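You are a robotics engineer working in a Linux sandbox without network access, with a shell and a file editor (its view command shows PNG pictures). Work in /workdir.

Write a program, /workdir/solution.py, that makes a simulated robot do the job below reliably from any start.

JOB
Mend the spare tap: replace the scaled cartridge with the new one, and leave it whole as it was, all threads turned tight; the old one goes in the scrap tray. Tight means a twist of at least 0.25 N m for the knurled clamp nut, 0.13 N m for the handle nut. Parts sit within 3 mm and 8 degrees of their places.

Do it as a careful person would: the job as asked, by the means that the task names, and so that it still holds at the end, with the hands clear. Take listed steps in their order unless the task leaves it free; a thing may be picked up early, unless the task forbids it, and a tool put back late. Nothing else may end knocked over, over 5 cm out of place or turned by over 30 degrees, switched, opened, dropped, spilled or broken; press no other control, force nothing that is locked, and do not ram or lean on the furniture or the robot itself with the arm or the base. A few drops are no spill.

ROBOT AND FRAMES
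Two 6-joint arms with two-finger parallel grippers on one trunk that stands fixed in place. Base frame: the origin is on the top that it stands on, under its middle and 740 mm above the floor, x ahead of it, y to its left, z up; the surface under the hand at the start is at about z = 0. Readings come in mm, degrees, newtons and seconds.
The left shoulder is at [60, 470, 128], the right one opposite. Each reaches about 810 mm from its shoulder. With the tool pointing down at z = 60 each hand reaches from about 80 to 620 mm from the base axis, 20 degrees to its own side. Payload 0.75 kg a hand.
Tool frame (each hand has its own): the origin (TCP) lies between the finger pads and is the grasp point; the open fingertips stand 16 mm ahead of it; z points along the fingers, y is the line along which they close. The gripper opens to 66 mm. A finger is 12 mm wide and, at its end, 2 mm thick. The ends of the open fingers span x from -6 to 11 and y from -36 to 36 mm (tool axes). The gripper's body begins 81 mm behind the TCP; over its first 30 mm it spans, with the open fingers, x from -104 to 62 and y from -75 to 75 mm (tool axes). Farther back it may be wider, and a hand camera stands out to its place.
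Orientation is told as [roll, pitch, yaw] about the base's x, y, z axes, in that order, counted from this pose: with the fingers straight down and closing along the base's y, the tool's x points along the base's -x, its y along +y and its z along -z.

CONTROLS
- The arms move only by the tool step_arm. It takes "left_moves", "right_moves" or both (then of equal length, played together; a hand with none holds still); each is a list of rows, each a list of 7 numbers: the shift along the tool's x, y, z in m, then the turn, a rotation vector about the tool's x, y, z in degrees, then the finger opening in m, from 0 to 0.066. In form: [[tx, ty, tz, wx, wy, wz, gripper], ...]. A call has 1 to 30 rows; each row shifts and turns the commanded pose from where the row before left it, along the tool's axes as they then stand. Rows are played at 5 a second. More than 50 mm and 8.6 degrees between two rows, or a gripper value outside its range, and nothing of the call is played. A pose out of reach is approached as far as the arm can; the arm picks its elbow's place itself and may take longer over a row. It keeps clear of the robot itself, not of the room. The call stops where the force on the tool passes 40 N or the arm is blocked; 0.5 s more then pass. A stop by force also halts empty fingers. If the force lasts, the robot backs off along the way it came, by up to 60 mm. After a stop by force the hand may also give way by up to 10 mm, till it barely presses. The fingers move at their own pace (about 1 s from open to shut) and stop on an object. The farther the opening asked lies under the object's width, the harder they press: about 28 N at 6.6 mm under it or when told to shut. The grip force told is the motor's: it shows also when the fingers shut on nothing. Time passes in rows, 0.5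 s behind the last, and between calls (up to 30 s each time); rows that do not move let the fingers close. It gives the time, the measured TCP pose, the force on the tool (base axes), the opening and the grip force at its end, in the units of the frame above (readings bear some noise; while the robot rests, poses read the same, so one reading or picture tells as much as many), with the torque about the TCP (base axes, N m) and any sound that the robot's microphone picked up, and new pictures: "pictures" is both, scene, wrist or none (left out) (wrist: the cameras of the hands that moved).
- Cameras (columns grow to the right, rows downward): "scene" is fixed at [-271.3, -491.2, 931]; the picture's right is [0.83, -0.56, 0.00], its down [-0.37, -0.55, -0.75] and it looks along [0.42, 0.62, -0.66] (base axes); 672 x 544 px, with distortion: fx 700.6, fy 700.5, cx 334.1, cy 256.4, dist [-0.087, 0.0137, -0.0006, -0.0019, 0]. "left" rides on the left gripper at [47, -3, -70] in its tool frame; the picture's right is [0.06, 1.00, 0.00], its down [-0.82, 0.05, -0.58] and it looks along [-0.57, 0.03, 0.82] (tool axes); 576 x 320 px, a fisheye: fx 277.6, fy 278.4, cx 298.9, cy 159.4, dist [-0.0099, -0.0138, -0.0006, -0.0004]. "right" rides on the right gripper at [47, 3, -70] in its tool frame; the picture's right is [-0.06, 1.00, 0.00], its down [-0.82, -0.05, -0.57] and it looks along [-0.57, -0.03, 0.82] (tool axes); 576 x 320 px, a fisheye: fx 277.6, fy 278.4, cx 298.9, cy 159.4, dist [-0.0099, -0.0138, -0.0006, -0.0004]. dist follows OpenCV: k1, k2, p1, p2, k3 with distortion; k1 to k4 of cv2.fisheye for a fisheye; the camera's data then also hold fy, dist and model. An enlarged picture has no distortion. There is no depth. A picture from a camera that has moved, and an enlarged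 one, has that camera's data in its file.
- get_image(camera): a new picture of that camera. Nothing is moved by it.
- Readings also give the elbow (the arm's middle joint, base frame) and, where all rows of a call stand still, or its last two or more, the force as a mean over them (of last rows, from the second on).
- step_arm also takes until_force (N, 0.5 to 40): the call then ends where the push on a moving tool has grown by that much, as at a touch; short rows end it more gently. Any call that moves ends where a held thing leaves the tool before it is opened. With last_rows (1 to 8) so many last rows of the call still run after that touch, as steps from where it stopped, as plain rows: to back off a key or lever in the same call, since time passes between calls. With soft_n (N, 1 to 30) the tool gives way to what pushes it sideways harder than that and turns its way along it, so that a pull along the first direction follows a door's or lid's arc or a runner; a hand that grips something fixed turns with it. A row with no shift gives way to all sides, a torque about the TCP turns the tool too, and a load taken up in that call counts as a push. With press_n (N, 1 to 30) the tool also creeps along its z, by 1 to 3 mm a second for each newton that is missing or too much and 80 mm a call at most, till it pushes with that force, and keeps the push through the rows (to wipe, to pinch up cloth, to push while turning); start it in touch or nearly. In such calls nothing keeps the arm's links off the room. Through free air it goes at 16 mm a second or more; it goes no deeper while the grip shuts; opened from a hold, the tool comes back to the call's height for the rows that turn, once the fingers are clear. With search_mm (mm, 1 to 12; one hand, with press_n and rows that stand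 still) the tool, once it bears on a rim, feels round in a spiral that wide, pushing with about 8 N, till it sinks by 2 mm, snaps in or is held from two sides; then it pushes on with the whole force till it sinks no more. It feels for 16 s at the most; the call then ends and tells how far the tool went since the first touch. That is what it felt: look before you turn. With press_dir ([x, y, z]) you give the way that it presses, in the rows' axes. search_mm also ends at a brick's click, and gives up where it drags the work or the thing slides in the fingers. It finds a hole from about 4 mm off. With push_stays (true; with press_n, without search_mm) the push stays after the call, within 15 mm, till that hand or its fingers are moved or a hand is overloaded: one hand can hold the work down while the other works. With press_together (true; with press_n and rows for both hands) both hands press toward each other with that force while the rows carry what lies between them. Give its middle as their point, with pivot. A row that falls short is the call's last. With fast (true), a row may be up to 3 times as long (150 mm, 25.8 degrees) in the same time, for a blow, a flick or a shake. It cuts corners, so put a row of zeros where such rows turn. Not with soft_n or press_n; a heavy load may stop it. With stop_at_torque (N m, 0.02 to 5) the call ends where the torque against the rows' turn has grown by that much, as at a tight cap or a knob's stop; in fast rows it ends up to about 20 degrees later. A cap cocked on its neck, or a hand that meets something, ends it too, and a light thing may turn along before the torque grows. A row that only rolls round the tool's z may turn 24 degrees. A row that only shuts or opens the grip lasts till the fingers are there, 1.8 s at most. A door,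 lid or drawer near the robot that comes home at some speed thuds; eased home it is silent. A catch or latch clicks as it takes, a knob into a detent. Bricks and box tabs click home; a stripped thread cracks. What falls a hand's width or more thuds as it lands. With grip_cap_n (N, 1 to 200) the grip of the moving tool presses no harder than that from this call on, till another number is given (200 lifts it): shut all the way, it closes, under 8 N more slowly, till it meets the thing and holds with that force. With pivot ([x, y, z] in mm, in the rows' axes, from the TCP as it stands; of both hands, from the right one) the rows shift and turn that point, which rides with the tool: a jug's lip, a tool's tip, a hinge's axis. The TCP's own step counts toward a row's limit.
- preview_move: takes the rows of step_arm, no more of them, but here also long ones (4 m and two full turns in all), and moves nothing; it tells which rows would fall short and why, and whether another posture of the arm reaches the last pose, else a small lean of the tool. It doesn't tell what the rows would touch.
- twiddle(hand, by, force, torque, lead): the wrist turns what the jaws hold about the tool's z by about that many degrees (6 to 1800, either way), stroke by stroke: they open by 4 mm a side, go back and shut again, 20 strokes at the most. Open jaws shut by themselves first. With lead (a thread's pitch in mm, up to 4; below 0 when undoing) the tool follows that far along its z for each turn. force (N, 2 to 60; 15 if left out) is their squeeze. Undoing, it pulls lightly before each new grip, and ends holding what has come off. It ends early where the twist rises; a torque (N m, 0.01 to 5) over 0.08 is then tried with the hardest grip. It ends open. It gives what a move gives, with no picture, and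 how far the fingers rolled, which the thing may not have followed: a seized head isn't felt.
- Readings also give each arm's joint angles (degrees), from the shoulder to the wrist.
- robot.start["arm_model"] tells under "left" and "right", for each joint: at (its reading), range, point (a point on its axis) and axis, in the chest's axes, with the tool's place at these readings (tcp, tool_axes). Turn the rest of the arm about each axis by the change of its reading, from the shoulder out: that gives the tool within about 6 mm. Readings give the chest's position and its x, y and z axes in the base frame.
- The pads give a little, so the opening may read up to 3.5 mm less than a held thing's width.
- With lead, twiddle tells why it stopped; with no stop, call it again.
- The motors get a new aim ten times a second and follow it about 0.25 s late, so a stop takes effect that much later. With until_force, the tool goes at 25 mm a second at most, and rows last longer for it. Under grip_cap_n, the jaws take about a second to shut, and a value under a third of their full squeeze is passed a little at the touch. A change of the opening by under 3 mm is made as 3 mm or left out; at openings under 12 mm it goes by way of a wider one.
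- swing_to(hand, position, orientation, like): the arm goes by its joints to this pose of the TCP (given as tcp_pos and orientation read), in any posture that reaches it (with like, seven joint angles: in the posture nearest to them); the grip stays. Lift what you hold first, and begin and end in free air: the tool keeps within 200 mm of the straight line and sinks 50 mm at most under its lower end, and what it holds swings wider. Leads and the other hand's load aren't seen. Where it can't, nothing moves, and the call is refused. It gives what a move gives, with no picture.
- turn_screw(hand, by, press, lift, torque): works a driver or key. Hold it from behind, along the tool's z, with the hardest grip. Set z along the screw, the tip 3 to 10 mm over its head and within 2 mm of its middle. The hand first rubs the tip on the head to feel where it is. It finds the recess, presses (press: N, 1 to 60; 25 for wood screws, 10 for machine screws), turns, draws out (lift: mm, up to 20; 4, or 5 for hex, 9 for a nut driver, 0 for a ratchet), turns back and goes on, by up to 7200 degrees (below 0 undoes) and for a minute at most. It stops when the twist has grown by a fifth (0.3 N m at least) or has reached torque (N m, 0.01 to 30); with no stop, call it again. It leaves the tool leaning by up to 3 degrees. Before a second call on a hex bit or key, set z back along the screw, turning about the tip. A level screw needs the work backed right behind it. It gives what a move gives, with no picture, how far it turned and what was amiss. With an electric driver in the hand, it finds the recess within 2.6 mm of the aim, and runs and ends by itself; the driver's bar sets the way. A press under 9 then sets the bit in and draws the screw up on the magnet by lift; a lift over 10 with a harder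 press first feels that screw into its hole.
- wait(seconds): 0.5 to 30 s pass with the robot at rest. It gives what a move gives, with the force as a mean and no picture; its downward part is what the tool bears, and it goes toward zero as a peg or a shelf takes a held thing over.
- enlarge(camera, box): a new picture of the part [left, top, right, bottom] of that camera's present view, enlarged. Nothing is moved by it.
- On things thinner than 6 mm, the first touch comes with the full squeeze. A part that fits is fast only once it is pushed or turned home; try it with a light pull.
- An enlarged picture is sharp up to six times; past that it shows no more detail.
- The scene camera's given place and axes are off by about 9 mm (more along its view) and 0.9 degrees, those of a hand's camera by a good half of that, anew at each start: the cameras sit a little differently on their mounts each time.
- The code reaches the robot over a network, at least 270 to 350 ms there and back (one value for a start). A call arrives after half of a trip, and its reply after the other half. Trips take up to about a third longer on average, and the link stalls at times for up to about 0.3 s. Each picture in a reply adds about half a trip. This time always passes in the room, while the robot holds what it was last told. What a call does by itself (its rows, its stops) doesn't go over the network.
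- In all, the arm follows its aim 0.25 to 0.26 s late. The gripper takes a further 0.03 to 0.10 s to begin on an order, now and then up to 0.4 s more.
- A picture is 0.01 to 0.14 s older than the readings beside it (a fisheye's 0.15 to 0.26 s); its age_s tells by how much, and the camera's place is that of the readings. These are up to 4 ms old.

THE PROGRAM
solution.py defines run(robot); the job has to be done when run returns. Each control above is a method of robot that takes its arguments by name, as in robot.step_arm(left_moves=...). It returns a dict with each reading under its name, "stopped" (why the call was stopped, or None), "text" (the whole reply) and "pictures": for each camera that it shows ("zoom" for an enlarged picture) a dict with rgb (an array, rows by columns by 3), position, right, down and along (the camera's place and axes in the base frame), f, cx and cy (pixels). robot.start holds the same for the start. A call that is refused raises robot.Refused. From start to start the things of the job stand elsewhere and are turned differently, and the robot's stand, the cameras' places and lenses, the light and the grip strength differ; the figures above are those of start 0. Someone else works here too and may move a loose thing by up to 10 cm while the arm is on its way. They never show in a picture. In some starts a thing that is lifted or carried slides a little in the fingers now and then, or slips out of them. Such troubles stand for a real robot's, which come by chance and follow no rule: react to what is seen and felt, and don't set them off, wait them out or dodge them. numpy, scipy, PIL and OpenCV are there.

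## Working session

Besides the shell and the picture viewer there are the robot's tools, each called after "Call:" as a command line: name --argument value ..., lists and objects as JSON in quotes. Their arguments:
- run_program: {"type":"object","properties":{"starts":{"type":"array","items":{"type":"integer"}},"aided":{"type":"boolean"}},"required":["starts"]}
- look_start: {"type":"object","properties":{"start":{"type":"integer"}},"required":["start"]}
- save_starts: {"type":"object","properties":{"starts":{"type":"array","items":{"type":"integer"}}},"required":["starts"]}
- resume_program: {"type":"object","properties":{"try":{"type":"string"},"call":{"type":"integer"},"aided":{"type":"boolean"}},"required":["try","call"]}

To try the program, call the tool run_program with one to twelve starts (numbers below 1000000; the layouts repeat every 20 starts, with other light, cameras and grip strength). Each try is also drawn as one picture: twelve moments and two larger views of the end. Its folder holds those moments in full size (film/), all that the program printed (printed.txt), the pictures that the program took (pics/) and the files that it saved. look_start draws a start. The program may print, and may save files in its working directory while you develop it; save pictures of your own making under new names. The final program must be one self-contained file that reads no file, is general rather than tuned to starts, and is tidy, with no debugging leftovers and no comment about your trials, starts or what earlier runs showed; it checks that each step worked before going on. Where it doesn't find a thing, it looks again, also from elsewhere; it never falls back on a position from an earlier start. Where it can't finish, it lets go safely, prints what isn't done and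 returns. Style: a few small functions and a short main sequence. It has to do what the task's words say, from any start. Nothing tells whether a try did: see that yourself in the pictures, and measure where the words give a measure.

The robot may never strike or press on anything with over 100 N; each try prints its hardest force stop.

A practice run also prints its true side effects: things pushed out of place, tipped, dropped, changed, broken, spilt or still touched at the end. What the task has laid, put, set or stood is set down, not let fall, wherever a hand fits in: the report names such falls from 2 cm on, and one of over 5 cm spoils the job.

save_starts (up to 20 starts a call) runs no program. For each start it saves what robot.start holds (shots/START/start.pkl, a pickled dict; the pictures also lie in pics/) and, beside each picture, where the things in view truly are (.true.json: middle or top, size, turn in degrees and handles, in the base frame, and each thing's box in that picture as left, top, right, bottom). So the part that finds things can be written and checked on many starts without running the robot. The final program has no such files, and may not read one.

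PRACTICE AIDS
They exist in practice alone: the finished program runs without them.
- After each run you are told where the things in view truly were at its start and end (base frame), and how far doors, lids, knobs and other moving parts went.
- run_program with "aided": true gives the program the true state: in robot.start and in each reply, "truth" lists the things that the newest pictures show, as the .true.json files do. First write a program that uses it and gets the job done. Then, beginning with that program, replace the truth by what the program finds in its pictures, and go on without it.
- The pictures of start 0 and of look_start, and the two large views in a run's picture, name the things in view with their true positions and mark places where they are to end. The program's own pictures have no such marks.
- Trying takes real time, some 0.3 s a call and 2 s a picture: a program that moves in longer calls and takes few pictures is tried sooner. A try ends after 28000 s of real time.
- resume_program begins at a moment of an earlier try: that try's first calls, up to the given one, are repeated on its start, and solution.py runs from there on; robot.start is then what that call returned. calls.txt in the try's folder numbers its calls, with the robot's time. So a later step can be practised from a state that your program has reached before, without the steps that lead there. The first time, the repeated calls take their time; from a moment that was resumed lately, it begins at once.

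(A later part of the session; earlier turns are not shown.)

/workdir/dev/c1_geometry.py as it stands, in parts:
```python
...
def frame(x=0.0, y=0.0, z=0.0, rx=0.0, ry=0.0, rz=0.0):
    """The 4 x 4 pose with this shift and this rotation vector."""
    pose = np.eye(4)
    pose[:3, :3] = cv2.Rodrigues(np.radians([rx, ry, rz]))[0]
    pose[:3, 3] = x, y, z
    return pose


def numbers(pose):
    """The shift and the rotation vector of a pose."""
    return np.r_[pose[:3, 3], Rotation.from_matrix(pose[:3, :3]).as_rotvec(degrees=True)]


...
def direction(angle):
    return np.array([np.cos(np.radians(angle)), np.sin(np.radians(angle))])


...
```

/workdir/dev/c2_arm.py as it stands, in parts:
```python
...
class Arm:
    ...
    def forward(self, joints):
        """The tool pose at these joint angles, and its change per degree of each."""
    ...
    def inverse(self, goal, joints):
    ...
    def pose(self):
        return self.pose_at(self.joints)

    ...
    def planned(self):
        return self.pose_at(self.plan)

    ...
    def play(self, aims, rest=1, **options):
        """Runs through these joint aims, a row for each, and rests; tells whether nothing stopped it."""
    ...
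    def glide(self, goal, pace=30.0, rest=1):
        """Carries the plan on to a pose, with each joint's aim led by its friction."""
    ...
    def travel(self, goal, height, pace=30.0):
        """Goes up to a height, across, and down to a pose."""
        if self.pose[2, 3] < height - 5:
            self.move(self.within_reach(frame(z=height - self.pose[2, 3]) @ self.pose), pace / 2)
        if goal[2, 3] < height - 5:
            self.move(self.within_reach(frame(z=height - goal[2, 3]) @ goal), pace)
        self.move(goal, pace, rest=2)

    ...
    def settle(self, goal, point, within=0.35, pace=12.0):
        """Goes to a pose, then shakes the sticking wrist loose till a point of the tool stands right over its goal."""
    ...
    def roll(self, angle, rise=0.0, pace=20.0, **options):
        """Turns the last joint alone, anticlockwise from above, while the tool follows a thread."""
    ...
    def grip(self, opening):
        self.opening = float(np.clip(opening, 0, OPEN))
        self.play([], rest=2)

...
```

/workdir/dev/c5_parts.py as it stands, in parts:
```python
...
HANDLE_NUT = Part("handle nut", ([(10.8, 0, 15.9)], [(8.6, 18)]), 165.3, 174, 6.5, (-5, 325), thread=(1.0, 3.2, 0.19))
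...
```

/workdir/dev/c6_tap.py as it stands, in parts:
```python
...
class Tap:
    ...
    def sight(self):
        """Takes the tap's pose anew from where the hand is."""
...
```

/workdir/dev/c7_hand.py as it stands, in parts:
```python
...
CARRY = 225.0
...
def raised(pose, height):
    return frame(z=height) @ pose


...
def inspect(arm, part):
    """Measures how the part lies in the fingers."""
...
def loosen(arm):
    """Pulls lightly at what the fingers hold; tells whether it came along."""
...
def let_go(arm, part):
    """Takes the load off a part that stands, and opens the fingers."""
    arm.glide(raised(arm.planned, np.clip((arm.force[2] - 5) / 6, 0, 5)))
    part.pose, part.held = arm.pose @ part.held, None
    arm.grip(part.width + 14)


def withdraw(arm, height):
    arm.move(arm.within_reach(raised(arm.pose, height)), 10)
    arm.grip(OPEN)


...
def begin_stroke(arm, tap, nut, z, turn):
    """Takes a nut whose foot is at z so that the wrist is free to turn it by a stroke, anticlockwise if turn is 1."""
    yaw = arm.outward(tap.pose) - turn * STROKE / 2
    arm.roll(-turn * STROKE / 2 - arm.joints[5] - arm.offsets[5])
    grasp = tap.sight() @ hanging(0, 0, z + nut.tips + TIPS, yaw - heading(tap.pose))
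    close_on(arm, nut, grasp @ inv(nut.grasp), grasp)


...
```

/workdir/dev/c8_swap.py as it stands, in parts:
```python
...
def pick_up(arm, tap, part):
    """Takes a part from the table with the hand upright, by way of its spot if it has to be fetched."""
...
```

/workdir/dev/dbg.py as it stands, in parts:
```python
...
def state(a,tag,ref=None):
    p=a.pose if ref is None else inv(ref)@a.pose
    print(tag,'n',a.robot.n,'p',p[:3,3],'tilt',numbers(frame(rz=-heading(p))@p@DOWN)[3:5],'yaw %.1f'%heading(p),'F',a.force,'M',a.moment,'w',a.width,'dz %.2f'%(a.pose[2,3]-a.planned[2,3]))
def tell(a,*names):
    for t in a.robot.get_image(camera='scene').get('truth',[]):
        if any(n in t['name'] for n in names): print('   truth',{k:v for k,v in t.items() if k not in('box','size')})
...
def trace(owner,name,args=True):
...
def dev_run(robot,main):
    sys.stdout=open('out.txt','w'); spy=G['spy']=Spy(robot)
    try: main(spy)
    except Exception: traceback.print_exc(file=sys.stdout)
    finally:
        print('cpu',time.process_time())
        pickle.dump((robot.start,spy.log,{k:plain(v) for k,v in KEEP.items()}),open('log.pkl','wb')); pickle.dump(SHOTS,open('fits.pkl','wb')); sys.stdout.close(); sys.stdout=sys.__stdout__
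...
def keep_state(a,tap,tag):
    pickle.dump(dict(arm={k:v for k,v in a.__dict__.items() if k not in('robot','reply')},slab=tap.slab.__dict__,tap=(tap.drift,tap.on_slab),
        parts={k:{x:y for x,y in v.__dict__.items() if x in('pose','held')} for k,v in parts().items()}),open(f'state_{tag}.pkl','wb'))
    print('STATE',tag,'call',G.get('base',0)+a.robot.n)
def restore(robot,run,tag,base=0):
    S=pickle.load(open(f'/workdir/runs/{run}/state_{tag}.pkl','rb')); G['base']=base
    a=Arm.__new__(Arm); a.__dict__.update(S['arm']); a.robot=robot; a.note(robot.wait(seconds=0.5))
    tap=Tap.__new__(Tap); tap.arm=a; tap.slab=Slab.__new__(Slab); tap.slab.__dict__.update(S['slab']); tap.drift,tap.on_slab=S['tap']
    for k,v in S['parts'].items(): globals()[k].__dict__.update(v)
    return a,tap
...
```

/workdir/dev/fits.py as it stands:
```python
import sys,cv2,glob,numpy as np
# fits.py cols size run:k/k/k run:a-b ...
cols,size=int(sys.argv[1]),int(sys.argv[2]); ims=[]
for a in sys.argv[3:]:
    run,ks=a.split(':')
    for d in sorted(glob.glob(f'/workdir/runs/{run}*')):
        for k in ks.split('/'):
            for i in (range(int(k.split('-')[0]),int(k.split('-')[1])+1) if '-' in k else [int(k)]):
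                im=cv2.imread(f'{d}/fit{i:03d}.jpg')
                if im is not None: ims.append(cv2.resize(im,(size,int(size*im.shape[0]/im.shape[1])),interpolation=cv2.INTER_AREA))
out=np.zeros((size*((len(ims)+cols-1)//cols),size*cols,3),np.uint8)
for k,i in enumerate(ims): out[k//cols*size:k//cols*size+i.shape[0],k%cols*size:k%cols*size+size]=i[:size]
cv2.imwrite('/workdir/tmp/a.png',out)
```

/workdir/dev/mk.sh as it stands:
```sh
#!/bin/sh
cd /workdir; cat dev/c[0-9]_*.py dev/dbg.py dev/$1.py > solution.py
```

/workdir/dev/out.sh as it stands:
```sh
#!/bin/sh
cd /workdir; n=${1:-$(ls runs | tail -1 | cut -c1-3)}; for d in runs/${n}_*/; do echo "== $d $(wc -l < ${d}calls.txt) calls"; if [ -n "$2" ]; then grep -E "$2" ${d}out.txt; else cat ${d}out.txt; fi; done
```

```bash
cd /workdir; sh dev/out.sh | cut -c1-150
```

```text
== runs/027_start0/ 863 calls
sight -> [279.57 208.58  -0.8    0.1    0.02   0.1 ] n 5 t 1161
 fit 0 stem off [-0.1  -0.05 -0.12  0.09  0.07 -0.12] share 0.44
sight -> [279.68 208.34  -0.59  -0.04   0.1    0.13] n 8 t 1166
 fit 1 stem off [-0.07  0.24 -0.24  0.02 -0.   -0.28] share 0.49
   fit 2 handle off [-0.9   1.57  1.28 -8.17  0.08  0.74] share 0.89
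 locate handle -> [340.5  463.83   0.23  -6.06   6.38 -89.07] n 13 t 1174
  settle [ 343.67  463.77   23.01    1.17 -172.06   -0.31] [ 0.  0. 13.  0.  0.  0.] -> (0.22, 6) n 21 t 1187
 close_on handle [340.5  463.83   0.23  -6.06   6.38 -89.07] [ 343.67  463.77   23.01    1.17 -172.06   -0.31] -> None n 22 t 1188
pick_up handle -> None n 23 t 1190
=== try 0 0 0
  fit 3 handle off [ 1.62  0.56  1.14 -0.06  3.41  1.32] share 0.68
inspect handle -> None n 27 t 1200
sight -> [279.87 208.11  -0.29  -0.05   0.06   0.08] n 28 t 1200
settle [ 280.57  209.06  185.92 -127.09  124.03    3.68] [   2.21    0.57   24.12  126.95 -124.07   -3.67] 0.35 -> (0.39, 11) n 40 t 1218
    [ -0.6    0.12 160.14   0.05  -0.    -0.07] [ 3.3 -4.1  1.9] 0.01
    [ -0.71   0.2  157.95  -0.05   0.    -0.09] [ 2.2 -3.4  2.4] 0.0
    [ -0.34  -0.36 157.18  -0.15  -0.2   -0.12] [ 0.7 -0.2  0.2] 0.02
    [ -0.48  -0.25 156.96  -0.15  -0.1   -0.11] [ 0.2 -0.8  2. ] 0.0
    [ -0.45  -0.36 155.58  -0.15  -0.2   -0.13] [ 0.4 -0.3  2.9] 0.02
    [ -0.06  -0.24 153.08  -0.15  -0.19  -0.15] [-0.3  0.3  3.1] -0.03
    [ -0.27  -0.34 150.78  -0.16  -0.19  -0.16] [0.5 0.4 2.9] -0.03
    [ -0.29  -0.23 148.38  -0.16  -0.19  -0.18] [ 0.  -1.5  2.8] 0.03
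    [ -0.4   -0.23 145.98  -0.16  -0.18  -0.2 ] [ 0.8 -0.3  2.6] 0.01
    [ -0.51  -0.23 144.58  -0.16  -0.18  -0.21] [-0.2  0.1  3.2] 0.05
    [ -0.42  -0.12 143.38  -0.16  -0.18  -0.21] [0.  0.3 2.6] -0.02
    [ -0.32  -0.42 142.68  -0.16  -0.18  -0.22] [-0.2 -1.3 12. ] 0.0
up n 53 p [279.78 209.78 186.33] tilt [ 0.15 -3.52] yaw 91.4 F [-0.1 -0.2 -5.5] M [-0.11 -0.12  0.01] w 31.9 dz -1.88
=== try 0 0 -3
  fit 4 handle off [-0.02  0.01  0.03 -0.14  0.09  0.17] share 0.68
inspect handle -> None n 54 t 1236
sight -> [279.07 208.23  -1.08  -0.     0.18   0.1 ] n 55 t 1236
settle [ 280.18  208.97  185.15 -123.88  127.      3.69] [   2.21    0.62   24.14  127.01 -123.77   -3.6 ] 0.35 -> (0.44, 7) n 63 t 1248
    [  0.24  -0.7  159.87   0.16  -0.16  -3.57] [-0.9  0.3  1.2] 0.0
    [  1.32  -1.63 159.81  -0.15  -0.36  -3.5 ] [ 0.1 -1.1  3. ] 0.01
    [  1.21  -1.18 158.21  -0.05  -0.36  -3.51] [ 0.7 -0.2  5.7] -0.03
    [  1.11  -1.18 158.01  -0.05  -0.36  -3.61] [-0.4  0.3 12.8] -0.01
  stirred 0 [  0.32   0.15 155.21   0.02  -0.36  -2.93] [-0.9 -0.1  0.3] 0.03
    [  0.25   0.34 154.12   0.02  -0.46  -3.04] [ 0.1 -1.2  1.7] 0.02
    [  0.45   0.15 152.72   0.02  -0.45  -3.15] [ 0.  -0.9  2.9] 0.02
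    [  0.44   0.15 150.32   0.03  -0.45  -3.27] [-2.   0.4  3.1] -0.04
    [  0.39  -0.51 147.9    0.12  -0.35  -3.28] [-0.4  1.   3.3] -0.02
    [  0.22  -0.46 145.42   0.02  -0.45  -3.3 ] [-0.5 -1.3  2.5] 0.02
    [  0.51  -0.45 144.02   0.02  -0.44  -3.31] [ 0.1 -0.3  2.4] 0.01
    [  0.24  -0.4  143.34  -0.09  -0.54  -3.33] [ 0.2  0.3 10.9] -0.01
up n 76 p [280.07 209.3  185.83] tilt [-0.24 -3.75] yaw 87.9 F [-0.5 -0.6 -5.4] M [-0.19 -0.09  0.02] w 31.9 dz -2.41
=== try 0 0 -7
  fit 5 handle off [ 0.06  0.02 -0.06 -0.13  0.09 -0.08] share 0.67
inspect handle -> None n 77 t 1270
sight -> [279.02 208.36  -1.1    0.01   0.19   0.05] n 78 t 1270
settle [ 280.21  209.05  185.08 -119.06  131.22    3.51] [   2.29    0.66   24.08  126.8  -123.76   -3.57] 0.35 -> (0.36, 1) n 80 t 1274
    [ -0.65   0.52 158.29  -0.08  -0.02  -7.06] [ 2.7 -5.   2. ] -0.03
    [  0.02  -0.48 157.92  -0.29  -0.21  -7.09] [ 2.9 -2.6  1.4] -0.02
    [  0.11   0.   156.72  -0.39  -0.2   -7.  ] [ 2.9 -4.   2.1] 0.01
    [ -0.19  -0.   154.82  -0.39  -0.2   -7.01] [ 2.3 -3.2  1.8] 0.01
    [ -0.05  -0.32 154.64  -0.4   -0.3   -7.02] [ 1.2 -2.4  2.5] 0.05
    [ -0.07  -0.35 153.04  -0.5   -0.29  -7.04] [ 1.2 -1.3  3. ] 0.01
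    [  0.16  -0.29 150.76  -0.61  -0.38  -7.06] [ 0.4 -1.   3. ] -0.02
    [  0.06  -0.4  149.46  -0.61  -0.38  -7.07] [-0.8 -0.4  2.7] 0.0
    [ -0.01  -0.21 147.97  -0.62  -0.48  -7.09] [-0.6 -0.2  2.2] 0.03
    [ -0.03  -0.04 145.17  -0.72  -0.47  -7.11] [ 2.5 -1.8  3.8] -0.02
    [  0.07  -0.13 143.87  -0.72  -0.47  -7.12] [0.1 0.1 3.4] 0.02
    [  0.07  -0.13 143.67  -0.72  -0.47  -7.12] [-1.3 -0.5 12.7] -0.01
up n 93 p [279.88 209.91 187.05] tilt [-0.11 -3.44] yaw 84.0 F [-0.2 -0.5 -5.5] M [-0.14 -0.14 -0.02] w 31.9 dz -1.13
=== try 0 0 4
  fit 6 handle off [-0.06  0.04  0.05 -0.09  0.01 -1.37] share 0.69
inspect handle -> None n 94 t 1292
sight -> [279.31 208.6   -1.1    0.05   0.16   0.04] n 95 t 1292
settle [ 280.29  209.18  185.13 -129.71  120.86    3.93] [   2.25    0.67   24.13  125.28 -125.24   -3.53] 0.35 -> (0.37, 2) n 98 t 1298
    [  0.59  -1.14 160.24  -0.    -0.03   4.08] [ 2.3 -0.6  2.2] 0.01
    [  0.18  -1.05 158.34  -0.01  -0.03   4.06] [-0.3  1.1  3.9] 0.0
    [  0.32  -0.92 158.05   0.09  -0.13   4.05] [0.4 0.2 8.8] -0.01
    [  0.22  -0.75 157.86  -0.    -0.13   3.95] [-0.2  0.5 13.6] 0.02
  stirred 0 [ -0.33  -0.21 151.79   0.57   0.19   4.25] [0.1 0.3 4.6] -0.04
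    [ -0.13  -0.54 150.59   0.48   0.19   4.14] [-0.8  1.2  6.9] -0.03
    [ -0.24  -0.24 149.39   0.48   0.19   4.13] [-0.4  0.5  6.7] -0.04
    [ -0.2   -0.28 147.91   0.38   0.09   4.11] [-1.2  1.4  6.5] -0.08
    [ -0.41  -0.52 145.71   0.28   0.09   4.09] [-0.5  2.1  6.4] -0.02
    [ -0.37  -0.57 144.23   0.18  -0.01   4.07] [-2.3  1.6  7.3] -0.05
    [ -0.27  -0.57 143.53   0.18  -0.01   4.06] [-2.1  3.3  8.3] -0.05
    [ -0.23  -0.61 143.45   0.08  -0.11   3.95] [-2.4  3.3 16.1] -0.04
up n 111 p [280.17 208.85 183.99] tilt [ 0.13 -4.29] yaw 93.8 F [ 0.4  0.  -5. ] M [-0.09 -0.15  0.01] w 31.9 dz -4.23
=== try 1.0 0 -3
  fit 7 handle off [-0.03 -0.06 -0.03  0.06  0.02  1.73] share 0.67
inspect handle -> None n 112 t 1320
sight -> [279.01 208.58  -0.92   0.14   0.19   0.06] n 113 t 1320
settle [ 281.1   208.81  185.27 -123.92  126.54    3.79] [   2.21    0.66   24.09  127.15 -123.33   -3.55] 0.35 -> (0.12, 4) n 118 t 1328
    [  0.72  -0.08 162.64  -0.01   0.09  -3.37] [ 1.7 -2.   1.5] 0.02
    [  0.32   0.55 159.54   0.09   0.09  -3.39] [ 0.9 -1.8  2.7] -0.02
    [  0.41   0.42 157.94  -0.01   0.1   -3.4 ] [ 0.8 -1.8  2.6] 0.05
    [  0.65   0.17 156.56  -0.12   0.    -3.42] [ 0.4 -1.7  3.1] 0.02
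    [  0.54   0.37 155.06  -0.12   0.    -3.43] [ 0.7 -0.8  2.7] -0.04
    [  0.43  -0.04 152.86  -0.12   0.    -3.45] [-0.1 -0.7  3.1] 0.02
    [  0.36   0.35 149.47  -0.13  -0.09  -3.48] [ 0.9 -2.   1.8] 0.0
    [  0.15   0.51 148.07  -0.23  -0.09  -3.49] [ 0.9 -2.4  2.5] 0.0
    [  0.05   0.51 147.57  -0.23  -0.09  -3.5 ] [ 0.4 -1.4  2.5] 0.02
    [ -0.06   0.1  145.47  -0.23  -0.08  -3.51] [ 0.4 -0.9  3. ] 0.04
    [  0.34  -0.1  143.37  -0.23  -0.08  -3.53] [ 0.2 -0.4  4.3] 0.04
    [  0.44  -0.1  143.27  -0.23  -0.08  -3.53] [-0.6 -0.7  8.5] -0.01
    [  0.57  -0.45 143.29  -0.33  -0.18  -3.54] [-0.8  0.2 14.3] -0.01
up n 132 p [279.98 209.54 186.84] tilt [ 0.25 -3.95] yaw 88.4 F [ 0.9  0.3 -5.2] M [-0.2  -0.08 -0.01] w 31.9 dz -1.34
=== try 0 1.0 -3
  fit 8 handle off [ 0.02  0.01  0.01 -0.06  0.08 -0.17] share 0.67
inspect handle -> None n 133 t 1348
sight -> [279.27 208.61  -0.98   0.03   0.12   0.07] n 134 t 1348
settle [ 280.15  210.19  185.22 -123.7   126.67    3.63] [   2.25    0.67   24.1   126.9  -123.46   -3.59] 0.35 -> (0.57, 14) n 149 t 1369
    [  0.06   0.7  160.94  -0.02  -0.09  -2.84] [ 1.1 -2.6  3.2] -0.03
    [ -0.25   0.6  159.44  -0.02  -0.09  -2.85] [ 2.1 -1.9  2.4] -0.02
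    [ -0.02   0.39 157.76  -0.03  -0.19  -2.87] [ 0.9 -0.1  2.4] 0.03
    [  0.11  -0.1  155.87  -0.23  -0.28  -2.9 ] [ 1.4 -2.1  2.6] -0.01
    [ -0.1    0.1  154.37  -0.23  -0.28  -2.91] [ 1.4 -1.9  2.3] -0.01
    [ -0.34  -0.06 152.76  -0.13  -0.18  -2.91] [ 0.3 -1.5  2.7] 0.02
    [ -0.15   0.05 151.36  -0.13  -0.18  -2.92] [ 1.6 -1.3  1.5] 0.01
    [  0.07  -0.09 148.17  -0.24  -0.27  -2.96] [ 0.9 -3.2  2.4] 0.0
    [ -0.14  -0.09 145.97  -0.24  -0.27  -2.97] [ 1.  -2.3  2.9] 0.0
    [ -0.05  -0.09 144.28  -0.24  -0.27  -3.08] [ 1.4 -2.1  1.8] 0.06
    [ -0.22  -0.04 143.39  -0.34  -0.36  -3.1 ] [ 1.3 -2.3  9.7] -0.02
    [ -0.08  -0.19 143.31  -0.44  -0.46  -3.11] [ 0.8 -1.3 12.4] 0.08
up n 162 p [279.07 210.69 185.52] tilt [-0.15 -4.12] yaw 88.5 F [ 0.3 -1.5 -5.6] M [-0.14 -0.14 -0.02] w 31.9 dz -2.68
=== try -1.0 0 -3
  fit 9 handle off [-0.02  0.01 -0.   -0.02  0.12  0.01] share 0.66
inspect handle -> None n 163 t 1387
sight -> [279.29 208.22  -0.81  -0.02   0.08   0.09] n 164 t 1387
settle [ 279.03  208.92  185.38 -123.67  126.57    3.64] [   2.25    0.68   24.09  126.84 -123.37   -3.7 ] 0.35 -> (0.35, 3) n 168 t 1394
    [ -1.9    0.64 159.86  -0.01   0.07  -2.87] [ 1.8 -2.4  1.8] -0.01
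    [ -1.57   0.1  158.47  -0.11  -0.03  -2.89] [ 1.6 -2.4  2.5] -0.01
    [ -0.22  -0.06 156.54  -0.22  -0.42  -2.94] [ 2.3 -1.7  2.8] -0.01
    [ -0.22   0.35 154.74  -0.22  -0.42  -2.96] [ 2.7 -2.9  3.5] 0.01
    [ -0.33   0.25 153.74  -0.22  -0.42  -2.96] [ 1.3 -1.6  2.9] 0.02
    [ -0.34   0.15 151.54  -0.22  -0.41  -2.98] [ 1.2 -1.2  2.7] 0.02
    [ -0.36   0.22 149.44  -0.32  -0.41  -3.1 ] [ 0.2 -1.6  2.5] -0.05
    [ -0.37   0.33 147.64  -0.32  -0.41  -3.11] [ 0.2 -1.5  2.2] 0.0
    [ -0.38   0.06 144.84  -0.22  -0.4   -3.13] [ 0.6 -1.2  3.2] -0.04
    [ -0.49   0.13 143.94  -0.32  -0.4   -3.13] [ 1.1 -1.   3.1] 0.01
    [ -0.1    0.24 143.24  -0.32  -0.4   -3.14] [ 3.3 -2.7 10.4] 0.0
up n 180 p [278.77 210.48 185.8 ] tilt [-0.06 -4.22] yaw 88.5 F [-1.5 -0.5 -5.1] M [-0.12 -0.16 -0.04] w 31.9 dz -2.39
=== try 0 0 -3
  fit 10 handle off [ 0.   -0.   -0.01 -0.03  0.08  0.02] share 0.68
inspect handle -> None n 181 t 1411
sight -> [278.84 208.34  -0.97   0.01   0.15   0.02] n 182 t 1411
settle [ 279.81  208.93  185.21 -123.57  126.59    3.81] [   2.27    0.69   24.08  126.8  -123.3    -3.76] 0.35 -> (0.41, 10) n 193 t 1428
    [  0.07  -0.4  161.38  -0.03  -0.27  -2.83] [ 0.8 -1.6  2. ] -0.02
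    [  0.21  -0.86 160.49  -0.13  -0.37  -2.85] [ 0.9 -0.9  3. ] 0.03
    [  0.3   -0.75 158.19  -0.13  -0.37  -2.86] [ 0.6 -1.3  2. ] 0.01
    [  0.64  -0.45 156.71  -0.14  -0.47  -2.78] [ 0.1 -0.1  2.2] -0.01
    [  0.69  -0.39 154.49  -0.03  -0.37  -2.89] [0.  0.  2.6] -0.02
    [  0.52  -0.55 151.91  -0.15  -0.46  -2.72] [-0.1 -0.7  2.6] 0.01
    [ -0.03   0.31 150.2   -0.04  -0.36  -2.82] [ 1.7 -0.1  1.8] -0.01
    [  0.1   -0.35 148.61  -0.15  -0.46  -2.84] [ 0.9 -0.6  2.4] 0.0
    [  0.69  -0.43 146.21  -0.14  -0.45  -2.86] [0.5 0.3 3.8] -0.02
    [  0.58  -0.4  144.11  -0.05  -0.45  -2.87] [0.  0.4 2.5] 0.01
    [  0.48  -0.43 143.51  -0.15  -0.45  -2.87] [0.3 0.3 9.9] -0.01
    [  0.58  -0.43 143.51  -0.14  -0.45  -2.97] [-0.5  0.4 13.6] -0.02
STATE handle call 862
   truth {'name': 'tap handle', 'centre': [272.0, 237.0, 153.0], 'yaw': 177.0, 'tilt': 3, 'foot_top_z': [139.0, 166.0]}
   truth {'name': 'handle nut', 'centre': [269.0, 528.0, 9.0], 'yaw': -90.0, 'tilt': 0, 'foot_top_z': [0.0, 18.0]}
cpu 8.419249126
```

```bash
cd /workdir
cat > dev/e7.py <<'EOF'
def stir(arm, radius, twist):
    base = arm.forward(arm.aim)[0]
    aims = []
    for angle in np.arange(1, 17) * 45.0:
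        r = radius * np.sin(np.radians(angle / 4)) ** 0.5 if angle < 720 else 0
        aims.append(arm.inverse(frame(*r * direction(angle)) @ base @ frame(rz=twist * np.sin(np.radians(angle / 2))), arm.aim))
    arm.play(aims)
def main(robot):
    a,tap=restore(robot,'027_start0','handle',862)
    for n in ('close_on','inspect','loosen','set_down','locate','pick_up'): trace(globals(),n)
    trace(Tap,'sight'); trace(Arm,'settle')
    part=nut=HANDLE_NUT
    pick_up(a,tap,part)
    a.travel(tap.pose @ frame(z=182) @ inv(part.held), CARRY)
    for dx,dy in [(0,0),(1.2,0),(0,-1.8),(0,0)]:
        print('=== try',dx,dy)
        inspect(a,part)
        a.settle(tap.sight() @ frame(dx,dy,z=176) @ inv(part.held), part.held, 0.35, pace=6)
        for k in range(4):
            while a.force[2]<10 and (a.pose@part.held)[2,3]>162:
                a.glide(raised(a.planned,-1.5)); print('   ',numbers(inv(tap.pose)@a.pose@part.held),a.force,a.moment[2])
            if (a.pose@part.held)[2,3]<170 and k: break
            stir(a,*[(1,5),(2,5),(3,6),(3,6)][k]); print('  stirred',k,numbers(inv(tap.pose)@a.pose@part.held),a.force,a.moment[2])
        if dx==dy==0 and G.get('once'): break
        G['once']=1
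        if not loosen(a): print('STUCK'); break
        a.glide(raised(a.planned,178-(a.planned@part.held)[2,3]),4); state(a,'up')
    let_go(a,part); keep_state(a,tap,'nut on')
    pitch,length,_=nut.thread; z=nut.seat+length
    done=False
    for stroke in range(7):
        a.play([],grip_cap_n=10)
        begin_stroke(a,tap,nut,z,-1); a.glide(raised(a.planned,-1.0)); state(a,'gripped',tap.pose); print(a.reply['left_grip_force'])
        for k in range(4):
            a.roll(-70,-pitch*70/360); state(a,'rolled',tap.pose)
            if abs(a.moment[2])>0.17: done=True; break
        if done: break
        z=max(nut.seat,z-pitch*280/360); a.grip(nut.width+10)
    for cap in (10,14,18,22,200):
        a.play([],rest=5,grip_cap_n=cap); print('cap',cap,a.reply['left_grip_force'])
        for k in range(2): a.roll(-4); state(a,'more',tap.pose)
    a.grip(40); state(a,'open',tap.pose); a.roll(10); state(a,'free',tap.pose); a.roll(-10); state(a,'free',tap.pose); withdraw(a,60); tell(a,'handle')
def run(robot): dev_run(robot,main)
EOF
sh dev/mk.sh e7
```

```text
(no output)
```

Call:
resume_program --try "027_start0" --call 862 --aided true

```text
start 0: the program ran to its end; ended at 1756 s after 190 calls; force stops 0; side effects: none; picture: runs/028_start0/film.png
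truly, at the start (base frame, mm): new cartridge middle [69.0, 69.0, 41.0], turned -1.0 degrees; tap handle middle [270.0, 237.0, 154.0], turned -180.0 degrees; dome cover middle [270.0, 202.0, 117.0], turned 180.0 degrees; handle nut middle [270.0, 203.0, 174.0], turned -180.0 degrees; scrap top [287.0, -13.0, 4.0], turned 125.0 degrees; water filter base middle [270.0, -518.0, 34.0], turned -90.0 degrees; housing seal middle [405.0, -427.0, 19.0], turned -90.0 degrees; housing seal middle [405.0, -517.0, 19.0], turned -90.0 degrees; sediment cartridge middle [305.0, -282.0, 50.0], turned -90.0 degrees; seal rest middle [405.0, -517.0, 8.0], turned -90.0 degrees; carbon cartridge middle [205.0, -282.0, 50.0], turned -90.0 degrees; mineral cartridge middle [405.0, -282.0, 50.0], turned -90.0 degrees; housing seal middle [405.0, -607.0, 19.0], turned -90.0 degrees; spare tap body middle [270.0, 243.0, 58.0], turned 180.0 degrees; leaflet middle [576.0, -517.0, 133.0], turned -90.0 degrees; flow knob middle [325.0, -203.0, 13.0], turned -90.0 degrees
truly, at the end (base frame, mm): tap handle middle [272.0, 237.0, 154.0], turned 177.0 degrees; dome cover middle [270.0, 202.0, 117.0], turned -180.0 degrees; handle nut middle [270.0, 202.0, 174.0], turned -40.0 degrees; scaled cartridge middle [286.0, -10.0, 45.0], turned 177.0 degrees; scrap top [288.0, -14.0, 4.0], turned 125.0 degrees; spare tap body middle [270.0, 243.0, 58.0], turned 180.0 degrees; water filter base middle [270.0, -518.0, 34.0], turned -90.0 degrees; leaflet middle [524.0, 92.0, 133.0], turned -97.0 degrees; scrap tray middle [288.0, -14.0, 11.0], turned 125.0 degrees; housing seal middle [405.0, -427.0, 19.0], turned -90.0 degrees; housing seal middle [405.0, -517.0, 19.0], turned -90.0 degrees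; sediment cartridge middle [305.0, -282.0, 50.0], turned -90.0 degrees; seal rest middle [405.0, -517.0, 8.0], turned -90.0 degrees; carbon cartridge middle [205.0, -282.0, 50.0], turned -90.0 degrees; mineral cartridge middle [405.0, -282.0, 50.0], turned -90.0 degrees; housing seal middle [405.0, -607.0, 19.0], turned -90.0 degrees
```

```bash
cd /workdir; sh dev/out.sh | cut -c1-150
```

```text
== runs/028_start0/ 1052 calls
   fit 0 handle nut off [-0.97  0.37 -0.09 -0.    0.02 -0.  ] share 0.50
 locate handle nut -> [273.47 533.88   0.26  -0.03  -0.21 -89.97] n 5 t 1460
  settle [273.43 533.94  22.76  -0.04 179.89  -0.23] [ 0.  0. 13.  0.  0.  0.] -> (0.34, 12) n 19 t 1480
 close_on handle nut [273.47 533.88   0.26  -0.03  -0.21 -89.97] [273.43 533.94  22.76  -0.04 179.89  -0.23] -> None n 20 t 1482
pick_up handle nut -> None n 21 t 1484
=== try 0 0
  fit 1 handle nut off [-1.08  0.43 -0.02 -0.08  1.78  0.  ] share 0.45
inspect handle nut -> None n 25 t 1493
sight -> [279.63 208.17  -0.43   0.07   0.09   0.13] n 26 t 1493
settle [ 280.36  206.46  198.01 -126.5   126.21    2.05] [  -0.78    0.45   22.48  126.35 -126.35   -1.88] 0.35 -> (0.09, 6) n 33 t 1504
    [  0.6   -0.63 175.22  -0.24   0.17  -0.06] [ 2.8 -3.6  2.1] -0.01
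    [  0.29  -0.19 173.22  -0.14   0.17  -0.07] [ 4.3 -5.   2.9] 0.03
    [  0.73  -0.53 172.23  -0.25   0.08   0.02] [ 3.5 -4.9  2.1] 0.01
    [  0.62  -0.57 172.13  -0.34   0.08   0.01] [ 1.1 -1.6  3.3] 0.0
    [  0.21  -1.01 170.33  -0.45   0.08  -0.  ] [ 2.8 -2.7  2.8] 0.0
    [  0.21  -1.01 170.03  -0.45   0.08  -0.  ] [ 1.9 -2.2  3.2] -0.01
    [ -0.19  -0.91 168.43  -0.44   0.08  -0.12] [ 0.1 -1.6  4.7] 0.01
    [ -0.19  -1.02 168.43  -0.45   0.08  -0.02] [-2.   1.8 13.5] -0.01
  stirred 0 [ -0.17  -1.31 168.34  -0.68  -0.02   0.57] [-1.6  1.6 13.9] 0.02
loosen -> False n 49 t 1528
STUCK
STATE nut on call 913
sight -> [279.46 207.97  -0.5    0.04   0.04   0.1 ] n 54 t 1534
 settle [ 279.58  207.85  190.5  -147.42  103.27    0.08] [ 0.  0. 13.  0.  0.  0.] -> (0.46, 7) n 62 t 1546
close_on handle nut [279.57 207.86 168.     0.04   0.03  19.98] [ 279.58  207.85  190.5  -147.42  103.27    0.08] -> None n 63 t 1548
gripped n 64 p [  0.7   -0.52 191.73] tilt [-0.2   0.27] yaw 110.2 F [ 1.9 -2.5  9.4] M [ 0.18  0.04 -0.02] w 21.6 dz 0.90
7.8
rolled n 65 p [  0.2   -0.32 191.51] tilt [-0.22 -0.08] yaw 40.5 F [ 0.9 -2.   9.8] M [0.15 0.12 0.02] w 21.6 dz 0.88
rolled n 66 p [  0.2    0.09 191.4 ] tilt [-0.   -0.17] yaw -29.5 F [0.2 0.1 7.8] M [0.11 0.18 0.06] w 21.6 dz 0.97
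rolled n 67 p [  0.7    0.4  191.12] tilt [ 0.24 -0.07] yaw -99.4 F [0.3 0.2 5. ] M [0.07 0.15 0.01] w 21.6 dz 0.88
rolled n 68 p [  1.2    0.1  190.84] tilt [0.21 0.3 ] yaw -169.5 F [ 2.1 -0.6  6. ] M [0.05 0.12 0.03] w 21.6 dz 0.79
sight -> [279.74 207.95  -0.55   0.05   0.01   0.08] n 72 t 1564
 settle [ 279.78  207.79  189.67 -147.36  103.31    0.06] [ 0.  0. 13.  0.  0.  0.] -> (0.16, 3) n 76 t 1570
close_on handle nut [279.78 207.81 167.17   0.05   0.    19.93] [ 279.78  207.79  189.67 -147.36  103.31    0.06] -> None n 77 t 1572
gripped n 78 p [  0.4    0.27 190.33] tilt [ 0.02 -0.04] yaw 110.3 F [ 1.5 -0.8  3. ] M [ 0.    0.03 -0.07] w 21.1 dz 1.18
7.7
rolled n 79 p [  0.69   0.18 190.14] tilt [-0.1   0.04] yaw 40.4 F [ 2.2 -2.9  6.8] M [0.13 0.   0.  ] w 21.1 dz 1.18
rolled n 80 p [  0.69  -0.12 189.94] tilt [-0.13 -0.15] yaw -29.3 F [ 3.1 -2.6  3.8] M [0.09 0.14 0.01] w 21.1 dz 1.18
rolled n 81 p [  0.49  -0.33 189.83] tilt [ 0.02 -0.18] yaw -99.4 F [ 0.3 -0.5  3. ] M [0.07 0.14 0.04] w 21.1 dz 1.26
rolled n 82 p [  0.29  -0.24 189.74] tilt [ 0.13 -0.03] yaw -169.2 F [0.  0.5 2.6] M [-0.06  0.03  0.04] w 21.1 dz 1.36
sight -> [279.69 208.33  -0.58   0.06   0.1    0.05] n 86 t 1588
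 settle [ 280.01  208.13  188.86  147.41 -103.28   -0.18] [ 0.  0. 13.  0.  0.  0.] -> (0.26, 0) n 87 t 1590
close_on handle nut [279.97 208.15 166.36   0.08   0.09  19.97] [ 280.01  208.13  188.86  147.41 -103.28   -0.18] -> None n 88 t 1592
gripped n 89 p [ -0.14   0.45 189.85] tilt [ 0.04 -0.01] yaw 110.0 F [ 3.2 -2.6  8.3] M [ 0.19  0.1  -0.03] w 21.1 dz 1.39
7.7
rolled n 90 p [  0.76   0.17 189.76] tilt [-0.16  0.08] yaw 40.6 F [ 0.5 -1.8 -0.6] M [0.15 0.01 0.02] w 21.1 dz 1.49
rolled n 91 p [  0.66  -0.53 189.45] tilt [-0.28 -0.22] yaw -29.5 F [-0.7 -0.6  0.5] M [-0.12 -0.19  0.02] w 21.1 dz 1.38
rolled n 92 p [  0.16  -0.94 189.42] tilt [-0.1  -0.36] yaw -99.7 F [ 1.7 -1.5  2. ] M [-0.04 -0.01  0.04] w 21.1 dz 1.54
rolled n 93 p [ -0.34  -0.55 189.32] tilt [ 0.14 -0.25] yaw -169.3 F [-0.1  0.4  1.7] M [-0.1  -0.08  0.02] w 21.1 dz 1.64
sight -> [279.37 207.61  -0.51   0.02   0.13   0.1 ] n 97 t 1608
 settle [ 279.78  207.55  188.15  147.4  -103.21   -0.18] [ 0.  0. 13.  0.  0.  0.] -> (0.18, 18) n 116 t 1634
close_on handle nut [279.73 207.56 165.65   0.04   0.12  20.  ] [ 279.78  207.55  188.15  147.4  -103.21   -0.18] -> None n 117 t 1636
gripped n 118 p [  0.38   0.3  188.84] tilt [-0.29  0.27] yaw 110.0 F [ 2.5 -3.4  2.4] M [0.07 0.2  0.  ] w 21.1 dz 1.08
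8.6
rolled n 119 p [  0.48   0.29 188.76] tilt [-0.47 -0.25] yaw 40.6 F [ 2.8 -2.9  3. ] M [0.07 0.16 0.02] w 21.1 dz 1.20
rolled n 120 p [  0.58   0.31 188.67] tilt [-0.15 -0.73] yaw -29.5 F [ 4.4 -5.4  6.2] M [0.12 0.09 0.04] w 21.1 dz 1.30
rolled n 121 p [  0.28   0.29 188.59] tilt [ 0.72 -0.35] yaw -99.5 F [ 3.5 -5.   1.3] M [ 0.01 -0.02 -0.01] w 21.1 dz 1.41
rolled n 122 p [  1.38   0.57 188.34] tilt [0.46 0.87] yaw -169.0 F [ 2.6 -1.6 -0.8] M [0.16 0.1  0.15] w 21.1 dz 1.36
sight -> [279.4  207.98  -0.55  -0.     0.06   0.08] n 126 t 1651
 settle [ 279.6   207.98  187.34  147.31 -103.37   -0.08] [ 0.  0. 13.  0.  0.  0.] -> (0.37, 10) n 137 t 1666
close_on handle nut [279.57 207.98 164.84   0.01   0.06  19.88] [ 279.6   207.98  187.34  147.31 -103.37   -0.08] -> None n 138 t 1669
gripped n 139 p [  0.57   0.02 188.78] tilt [ 0.25 -0.09] yaw 110.2 F [ 1.8 -0.7  7.7] M [0.14 0.12 0.02] w 21.1 dz 0.92
8.2
rolled n 140 p [  0.07  -0.59 188.49] tilt [-0.01  0.28] yaw 40.9 F [ 1.  -1.6  3.9] M [0.1  0.08 0.09] w 21.6 dz 0.82
rolled n 141 p [  0.87  -0.3  188.21] tilt [-0.09  0.02] yaw -28.6 F [ 0.5 -1.6  2.8] M [0.17 0.08 0.15] w 21.1 dz 0.73
rolled n 142 p [  0.67  -0.29 188.2 ] tilt [-0.14 -0.14] yaw -99.0 F [-0.7  1.7 -0.4] M [-0.17 -0.03  0.11] w 21.6 dz 0.91
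rolled n 143 p [  0.87  -0.2  188.11] tilt [ 0.01 -0.08] yaw -168.7 F [0.4 0.3 4.8] M [0.02 0.1  0.12] w 21.1 dz 1.03
sight -> [279.44 207.87  -0.54   0.01   0.02   0.09] n 147 t 1684
 settle [ 279.51  207.86  187.26  147.38 -103.33   -0.03] [ 0.  0. 13.  0.  0.  0.] -> (0.07, 1) n 149 t 1688
close_on handle nut [279.51 207.86 164.76   0.01   0.02  19.93] [ 279.51  207.86  187.26  147.38 -103.33   -0.03] -> None n 150 t 1690
gripped n 151 p [  0.54   0.32 187.94] tilt [-0.   0.2] yaw 109.9 F [ 4.2 -4.5  3.7] M [ 0.14  0.18 -0.03] w 21.4 dz 0.93
8.2
rolled n 152 p [  0.94   0.22 187.85] tilt [-0.29  0.02] yaw 40.7 F [ 4.2 -4.4  2.1] M [0.12 0.14 0.12] w 21.6 dz 1.03
rolled n 153 p [  0.25   0.22 187.92] tilt [-0.19 -0.14] yaw -29.1 F [ 2.6 -3.8  0.6] M [-0.02  0.06  0.16] w 21.1 dz 1.30
rolled n 154 p [  0.95   1.34 187.94] tilt [ 0.12 -0.16] yaw -99.0 F [ 2.4 -1.9 -0.3] M [-0.14  0.01  0.14] w 21.6 dz 1.51
rolled n 155 p [  6.34   1.49 188.19] tilt [0.78 0.87] yaw -169.2 F [ 6.  -4.7 -0.2] M [ 0.02 -0.19  0.14] w 20.2 dz 1.95
sight -> [279.29 207.95  -0.5    0.04   0.06   0.02] n 159 t 1706
 settle [ 279.47  207.82  187.3   147.38 -103.34   -0.11] [ 0.  0. 13.  0.  0.  0.] -> (0.07, 2) n 162 t 1711
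close_on handle nut [279.45 207.84 164.8    0.05   0.05  19.92] [ 279.47  207.82  187.3   147.38 -103.34   -0.11] -> None n 163 t 1713
gripped n 164 p [  0.49   0.22 188.49] tilt [-0.13 -0.15] yaw 109.9 F [-2.   2.8  0.4] M [-0.19 -0.04 -0.03] w 21.4 dz 1.04
7.9
rolled n 165 p [ -0.41  -0.89 188.37] tilt [0.05 0.02] yaw 40.9 F [-1.4  1.7  2.8] M [-0.05 -0.03  0.15] w 21.4 dz 1.11
rolled n 166 p [  0.2    0.12 187.87] tilt [0.19 0.1 ] yaw -29.1 F [-3.4  3.  -0.4] M [-0.11 -0.11  0.15] w 21.4 dz 0.81
rolled n 167 p [  0.49  -0.38 187.69] tilt [0.07 0.11] yaw -99.1 F [0.2 2.1 0.1] M [-0.16 -0.05  0.11] w 21.6 dz 0.82
rolled n 168 p [ -0.41  -0.41 187.48] tilt [-0.27  0.02] yaw -169.3 F [ 0.7 -0.1  4.6] M [0.   0.05 0.07] w 21.1 dz 0.80
cap 10 0.1
more n 171 p [ -0.51  -0.8  187.17] tilt [-0.18 -0.06] yaw -173.8 F [-0.6  0.4 -0.7] M [-0.07 -0.13  0.04] w 32.2 dz 0.49
more n 172 p [ -0.51  -0.8  187.07] tilt [-0.17 -0.06] yaw -177.8 F [ 1.8 -1.8  1.6] M [ 0.18  0.06 -0.01] w 32.2 dz 0.40
cap 14 0.0
more n 174 p [ -0.21  -0.59 186.67] tilt [-0.17 -0.08] yaw 178.0 F [-0.5  0.4 -0.3] M [ 0.15  0.09 -0.01] w 32.2 dz -0.00
more n 175 p [ -0.21  -0.28 186.45] tilt [-0.27 -0.2 ] yaw 174.0 F [-2.6  4.3 -0.7] M [-0.16 -0.08  0.01] w 32.2 dz -0.22
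cap 18 0.0
more n 177 p [  0.18  -0.48 186.26] tilt [-0.16 -0.14] yaw 169.9 F [ 1.3 -2.   1.5] M [ 0.17  0.1  -0.01] w 32.2 dz -0.41
more n 178 p [  0.38  -0.48 185.87] tilt [-0.15 -0.1 ] yaw 165.7 F [ 2.5 -3.3  1.6] M [ 0.08  0.03 -0.02] w 32.2 dz -0.80
cap 22 0.1
more n 180 p [ -0.12  -0.68 185.36] tilt [-0.11 -0.16] yaw 162.1 F [ 1.3 -1.2  0.9] M [0.06 0.06 0.02] w 32.2 dz -1.31
more n 181 p [  0.08  -0.48 185.35] tilt [-0.18 -0.23] yaw 158.2 F [ 2.1 -1.8 -0.2] M [-0.04 -0.14  0.  ] w 32.2 dz -1.32
cap 200 0.1
more n 183 p [ -0.12  -0.38 185.36] tilt [-0.16 -0.22] yaw 154.1 F [ 0.  -1.1  0.2] M [0.07 0.01 0.05] w 32.2 dz -1.31
more n 184 p [ -0.22  -0.38 185.36] tilt [-0.12 -0.22] yaw 150.2 F [-0.2 -0.2  0.3] M [0.04 0.   0.02] w 32.2 dz -1.31
open n 185 p [ -0.42   0.01 185.65] tilt [-0.24 -0.33] yaw 149.8 F [-1.8  1.6 -2. ] M [-0.11 -0.13  0.03] w 40.1 dz -1.02
free n 186 p [ -0.51   0.22 185.84] tilt [-0.33 -0.4 ] yaw 159.6 F [-3.1  3.  -2.1] M [-0.13 -0.15  0.  ] w 40.1 dz -0.83
free n 187 p [ -0.52   0.22 185.84] tilt [-0.23 -0.42] yaw 150.1 F [-0.7  1.   0.4] M [ 0.08  0.05 -0.04] w 40.1 dz -0.83
   truth {'name': 'tap handle', 'centre': [272.0, 237.0, 154.0], 'yaw': 177.0, 'tilt': 0, 'foot_top_z': [143.0, 165.0]}
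   truth {'name': 'handle nut', 'centre': [270.0, 202.0, 174.0], 'yaw': -40.0, 'tilt': 0, 'foot_top_z': [165.0, 183.0]}
cpu 6.37256114
```

```bash
cd /workdir
rm -f tmp/a.png; grep -h " fit " runs/025_start0/out.txt runs/024_start0/out.txt | cut -c1-110; python3 dev/fits.py 4 400 025:0-7
```

```text
   fit 0 new cartridge off [  -2.87   18.93    0.12    0.     -0.   -100.47] share 0.18
   fit 1 new cartridge off [-1.94 -5.74 -0.02  0.    0.   23.47] share 0.30
   fit 2 new cartridge off [ -1.24  -3.16   0.62  -0.06   0.04 178.39] share 0.83
   fit 3 new cartridge off [  3.17   1.37  -0.25   0.05   0.2  -93.87] share 0.61
    fit 4 new cartridge off [-0.07  0.54  1.76 -4.22 -2.36 -5.61] share 0.62
   fit 5 new cartridge off [ 1.91 -3.26  0.55 -0.27 -0.47 86.58] share 0.53
   fit 6 new cartridge off [ 0.42  0.53  1.65 -0.34 -0.06  0.1 ] share 0.57
   fit 7 new cartridge off [ 0.01  0.02 -0.01 -0.    0.11 -0.72] share 0.51
   fit 8 clamp nut off [-0.91  0.27  0.38  0.04  0.08 -0.  ] share 0.95
   fit 9 clamp nut off [ 0.1   0.37  0.22 -0.11  0.36 -0.  ] share 0.92
   fit 10 clamp nut off [-0.01  0.02 -0.   -0.05  0.01 -0.  ] share 0.91
   fit 0 old cartridge off [ 0.34  0.34 -1.04  0.05 -3.56 -0.05] share 0.55
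   fit 1 new cartridge off [-3.09 19.38 -0.02  0.   -0.   41.49] share 0.19
   fit 2 new cartridge off [-1.58 -4.18 -0.12  0.    0.    5.64] share 0.29
   fit 3 new cartridge off [ -3.24  -4.23  -0.05  -0.02   0.04 178.91] share 0.78
   fit 4 new cartridge off [ 3.65  1.64 -0.46  0.05 -0.01  5.54] share 0.45
    fit 5 new cartridge off [-0.12  0.5  -1.33 -3.69 -3.9  -5.58] share 0.56
   fit 6 new cartridge off [ -1.43  -0.19  -0.12   0.02   0.11 -13.89] share 0.43
   fit 7 new cartridge off [-0.31  0.42 -0.75  0.17 -1.72 -0.14] share 0.50
   fit 8 new cartridge off [-0.69  0.12  2.13  0.46  5.49 -0.06] share 0.44
```

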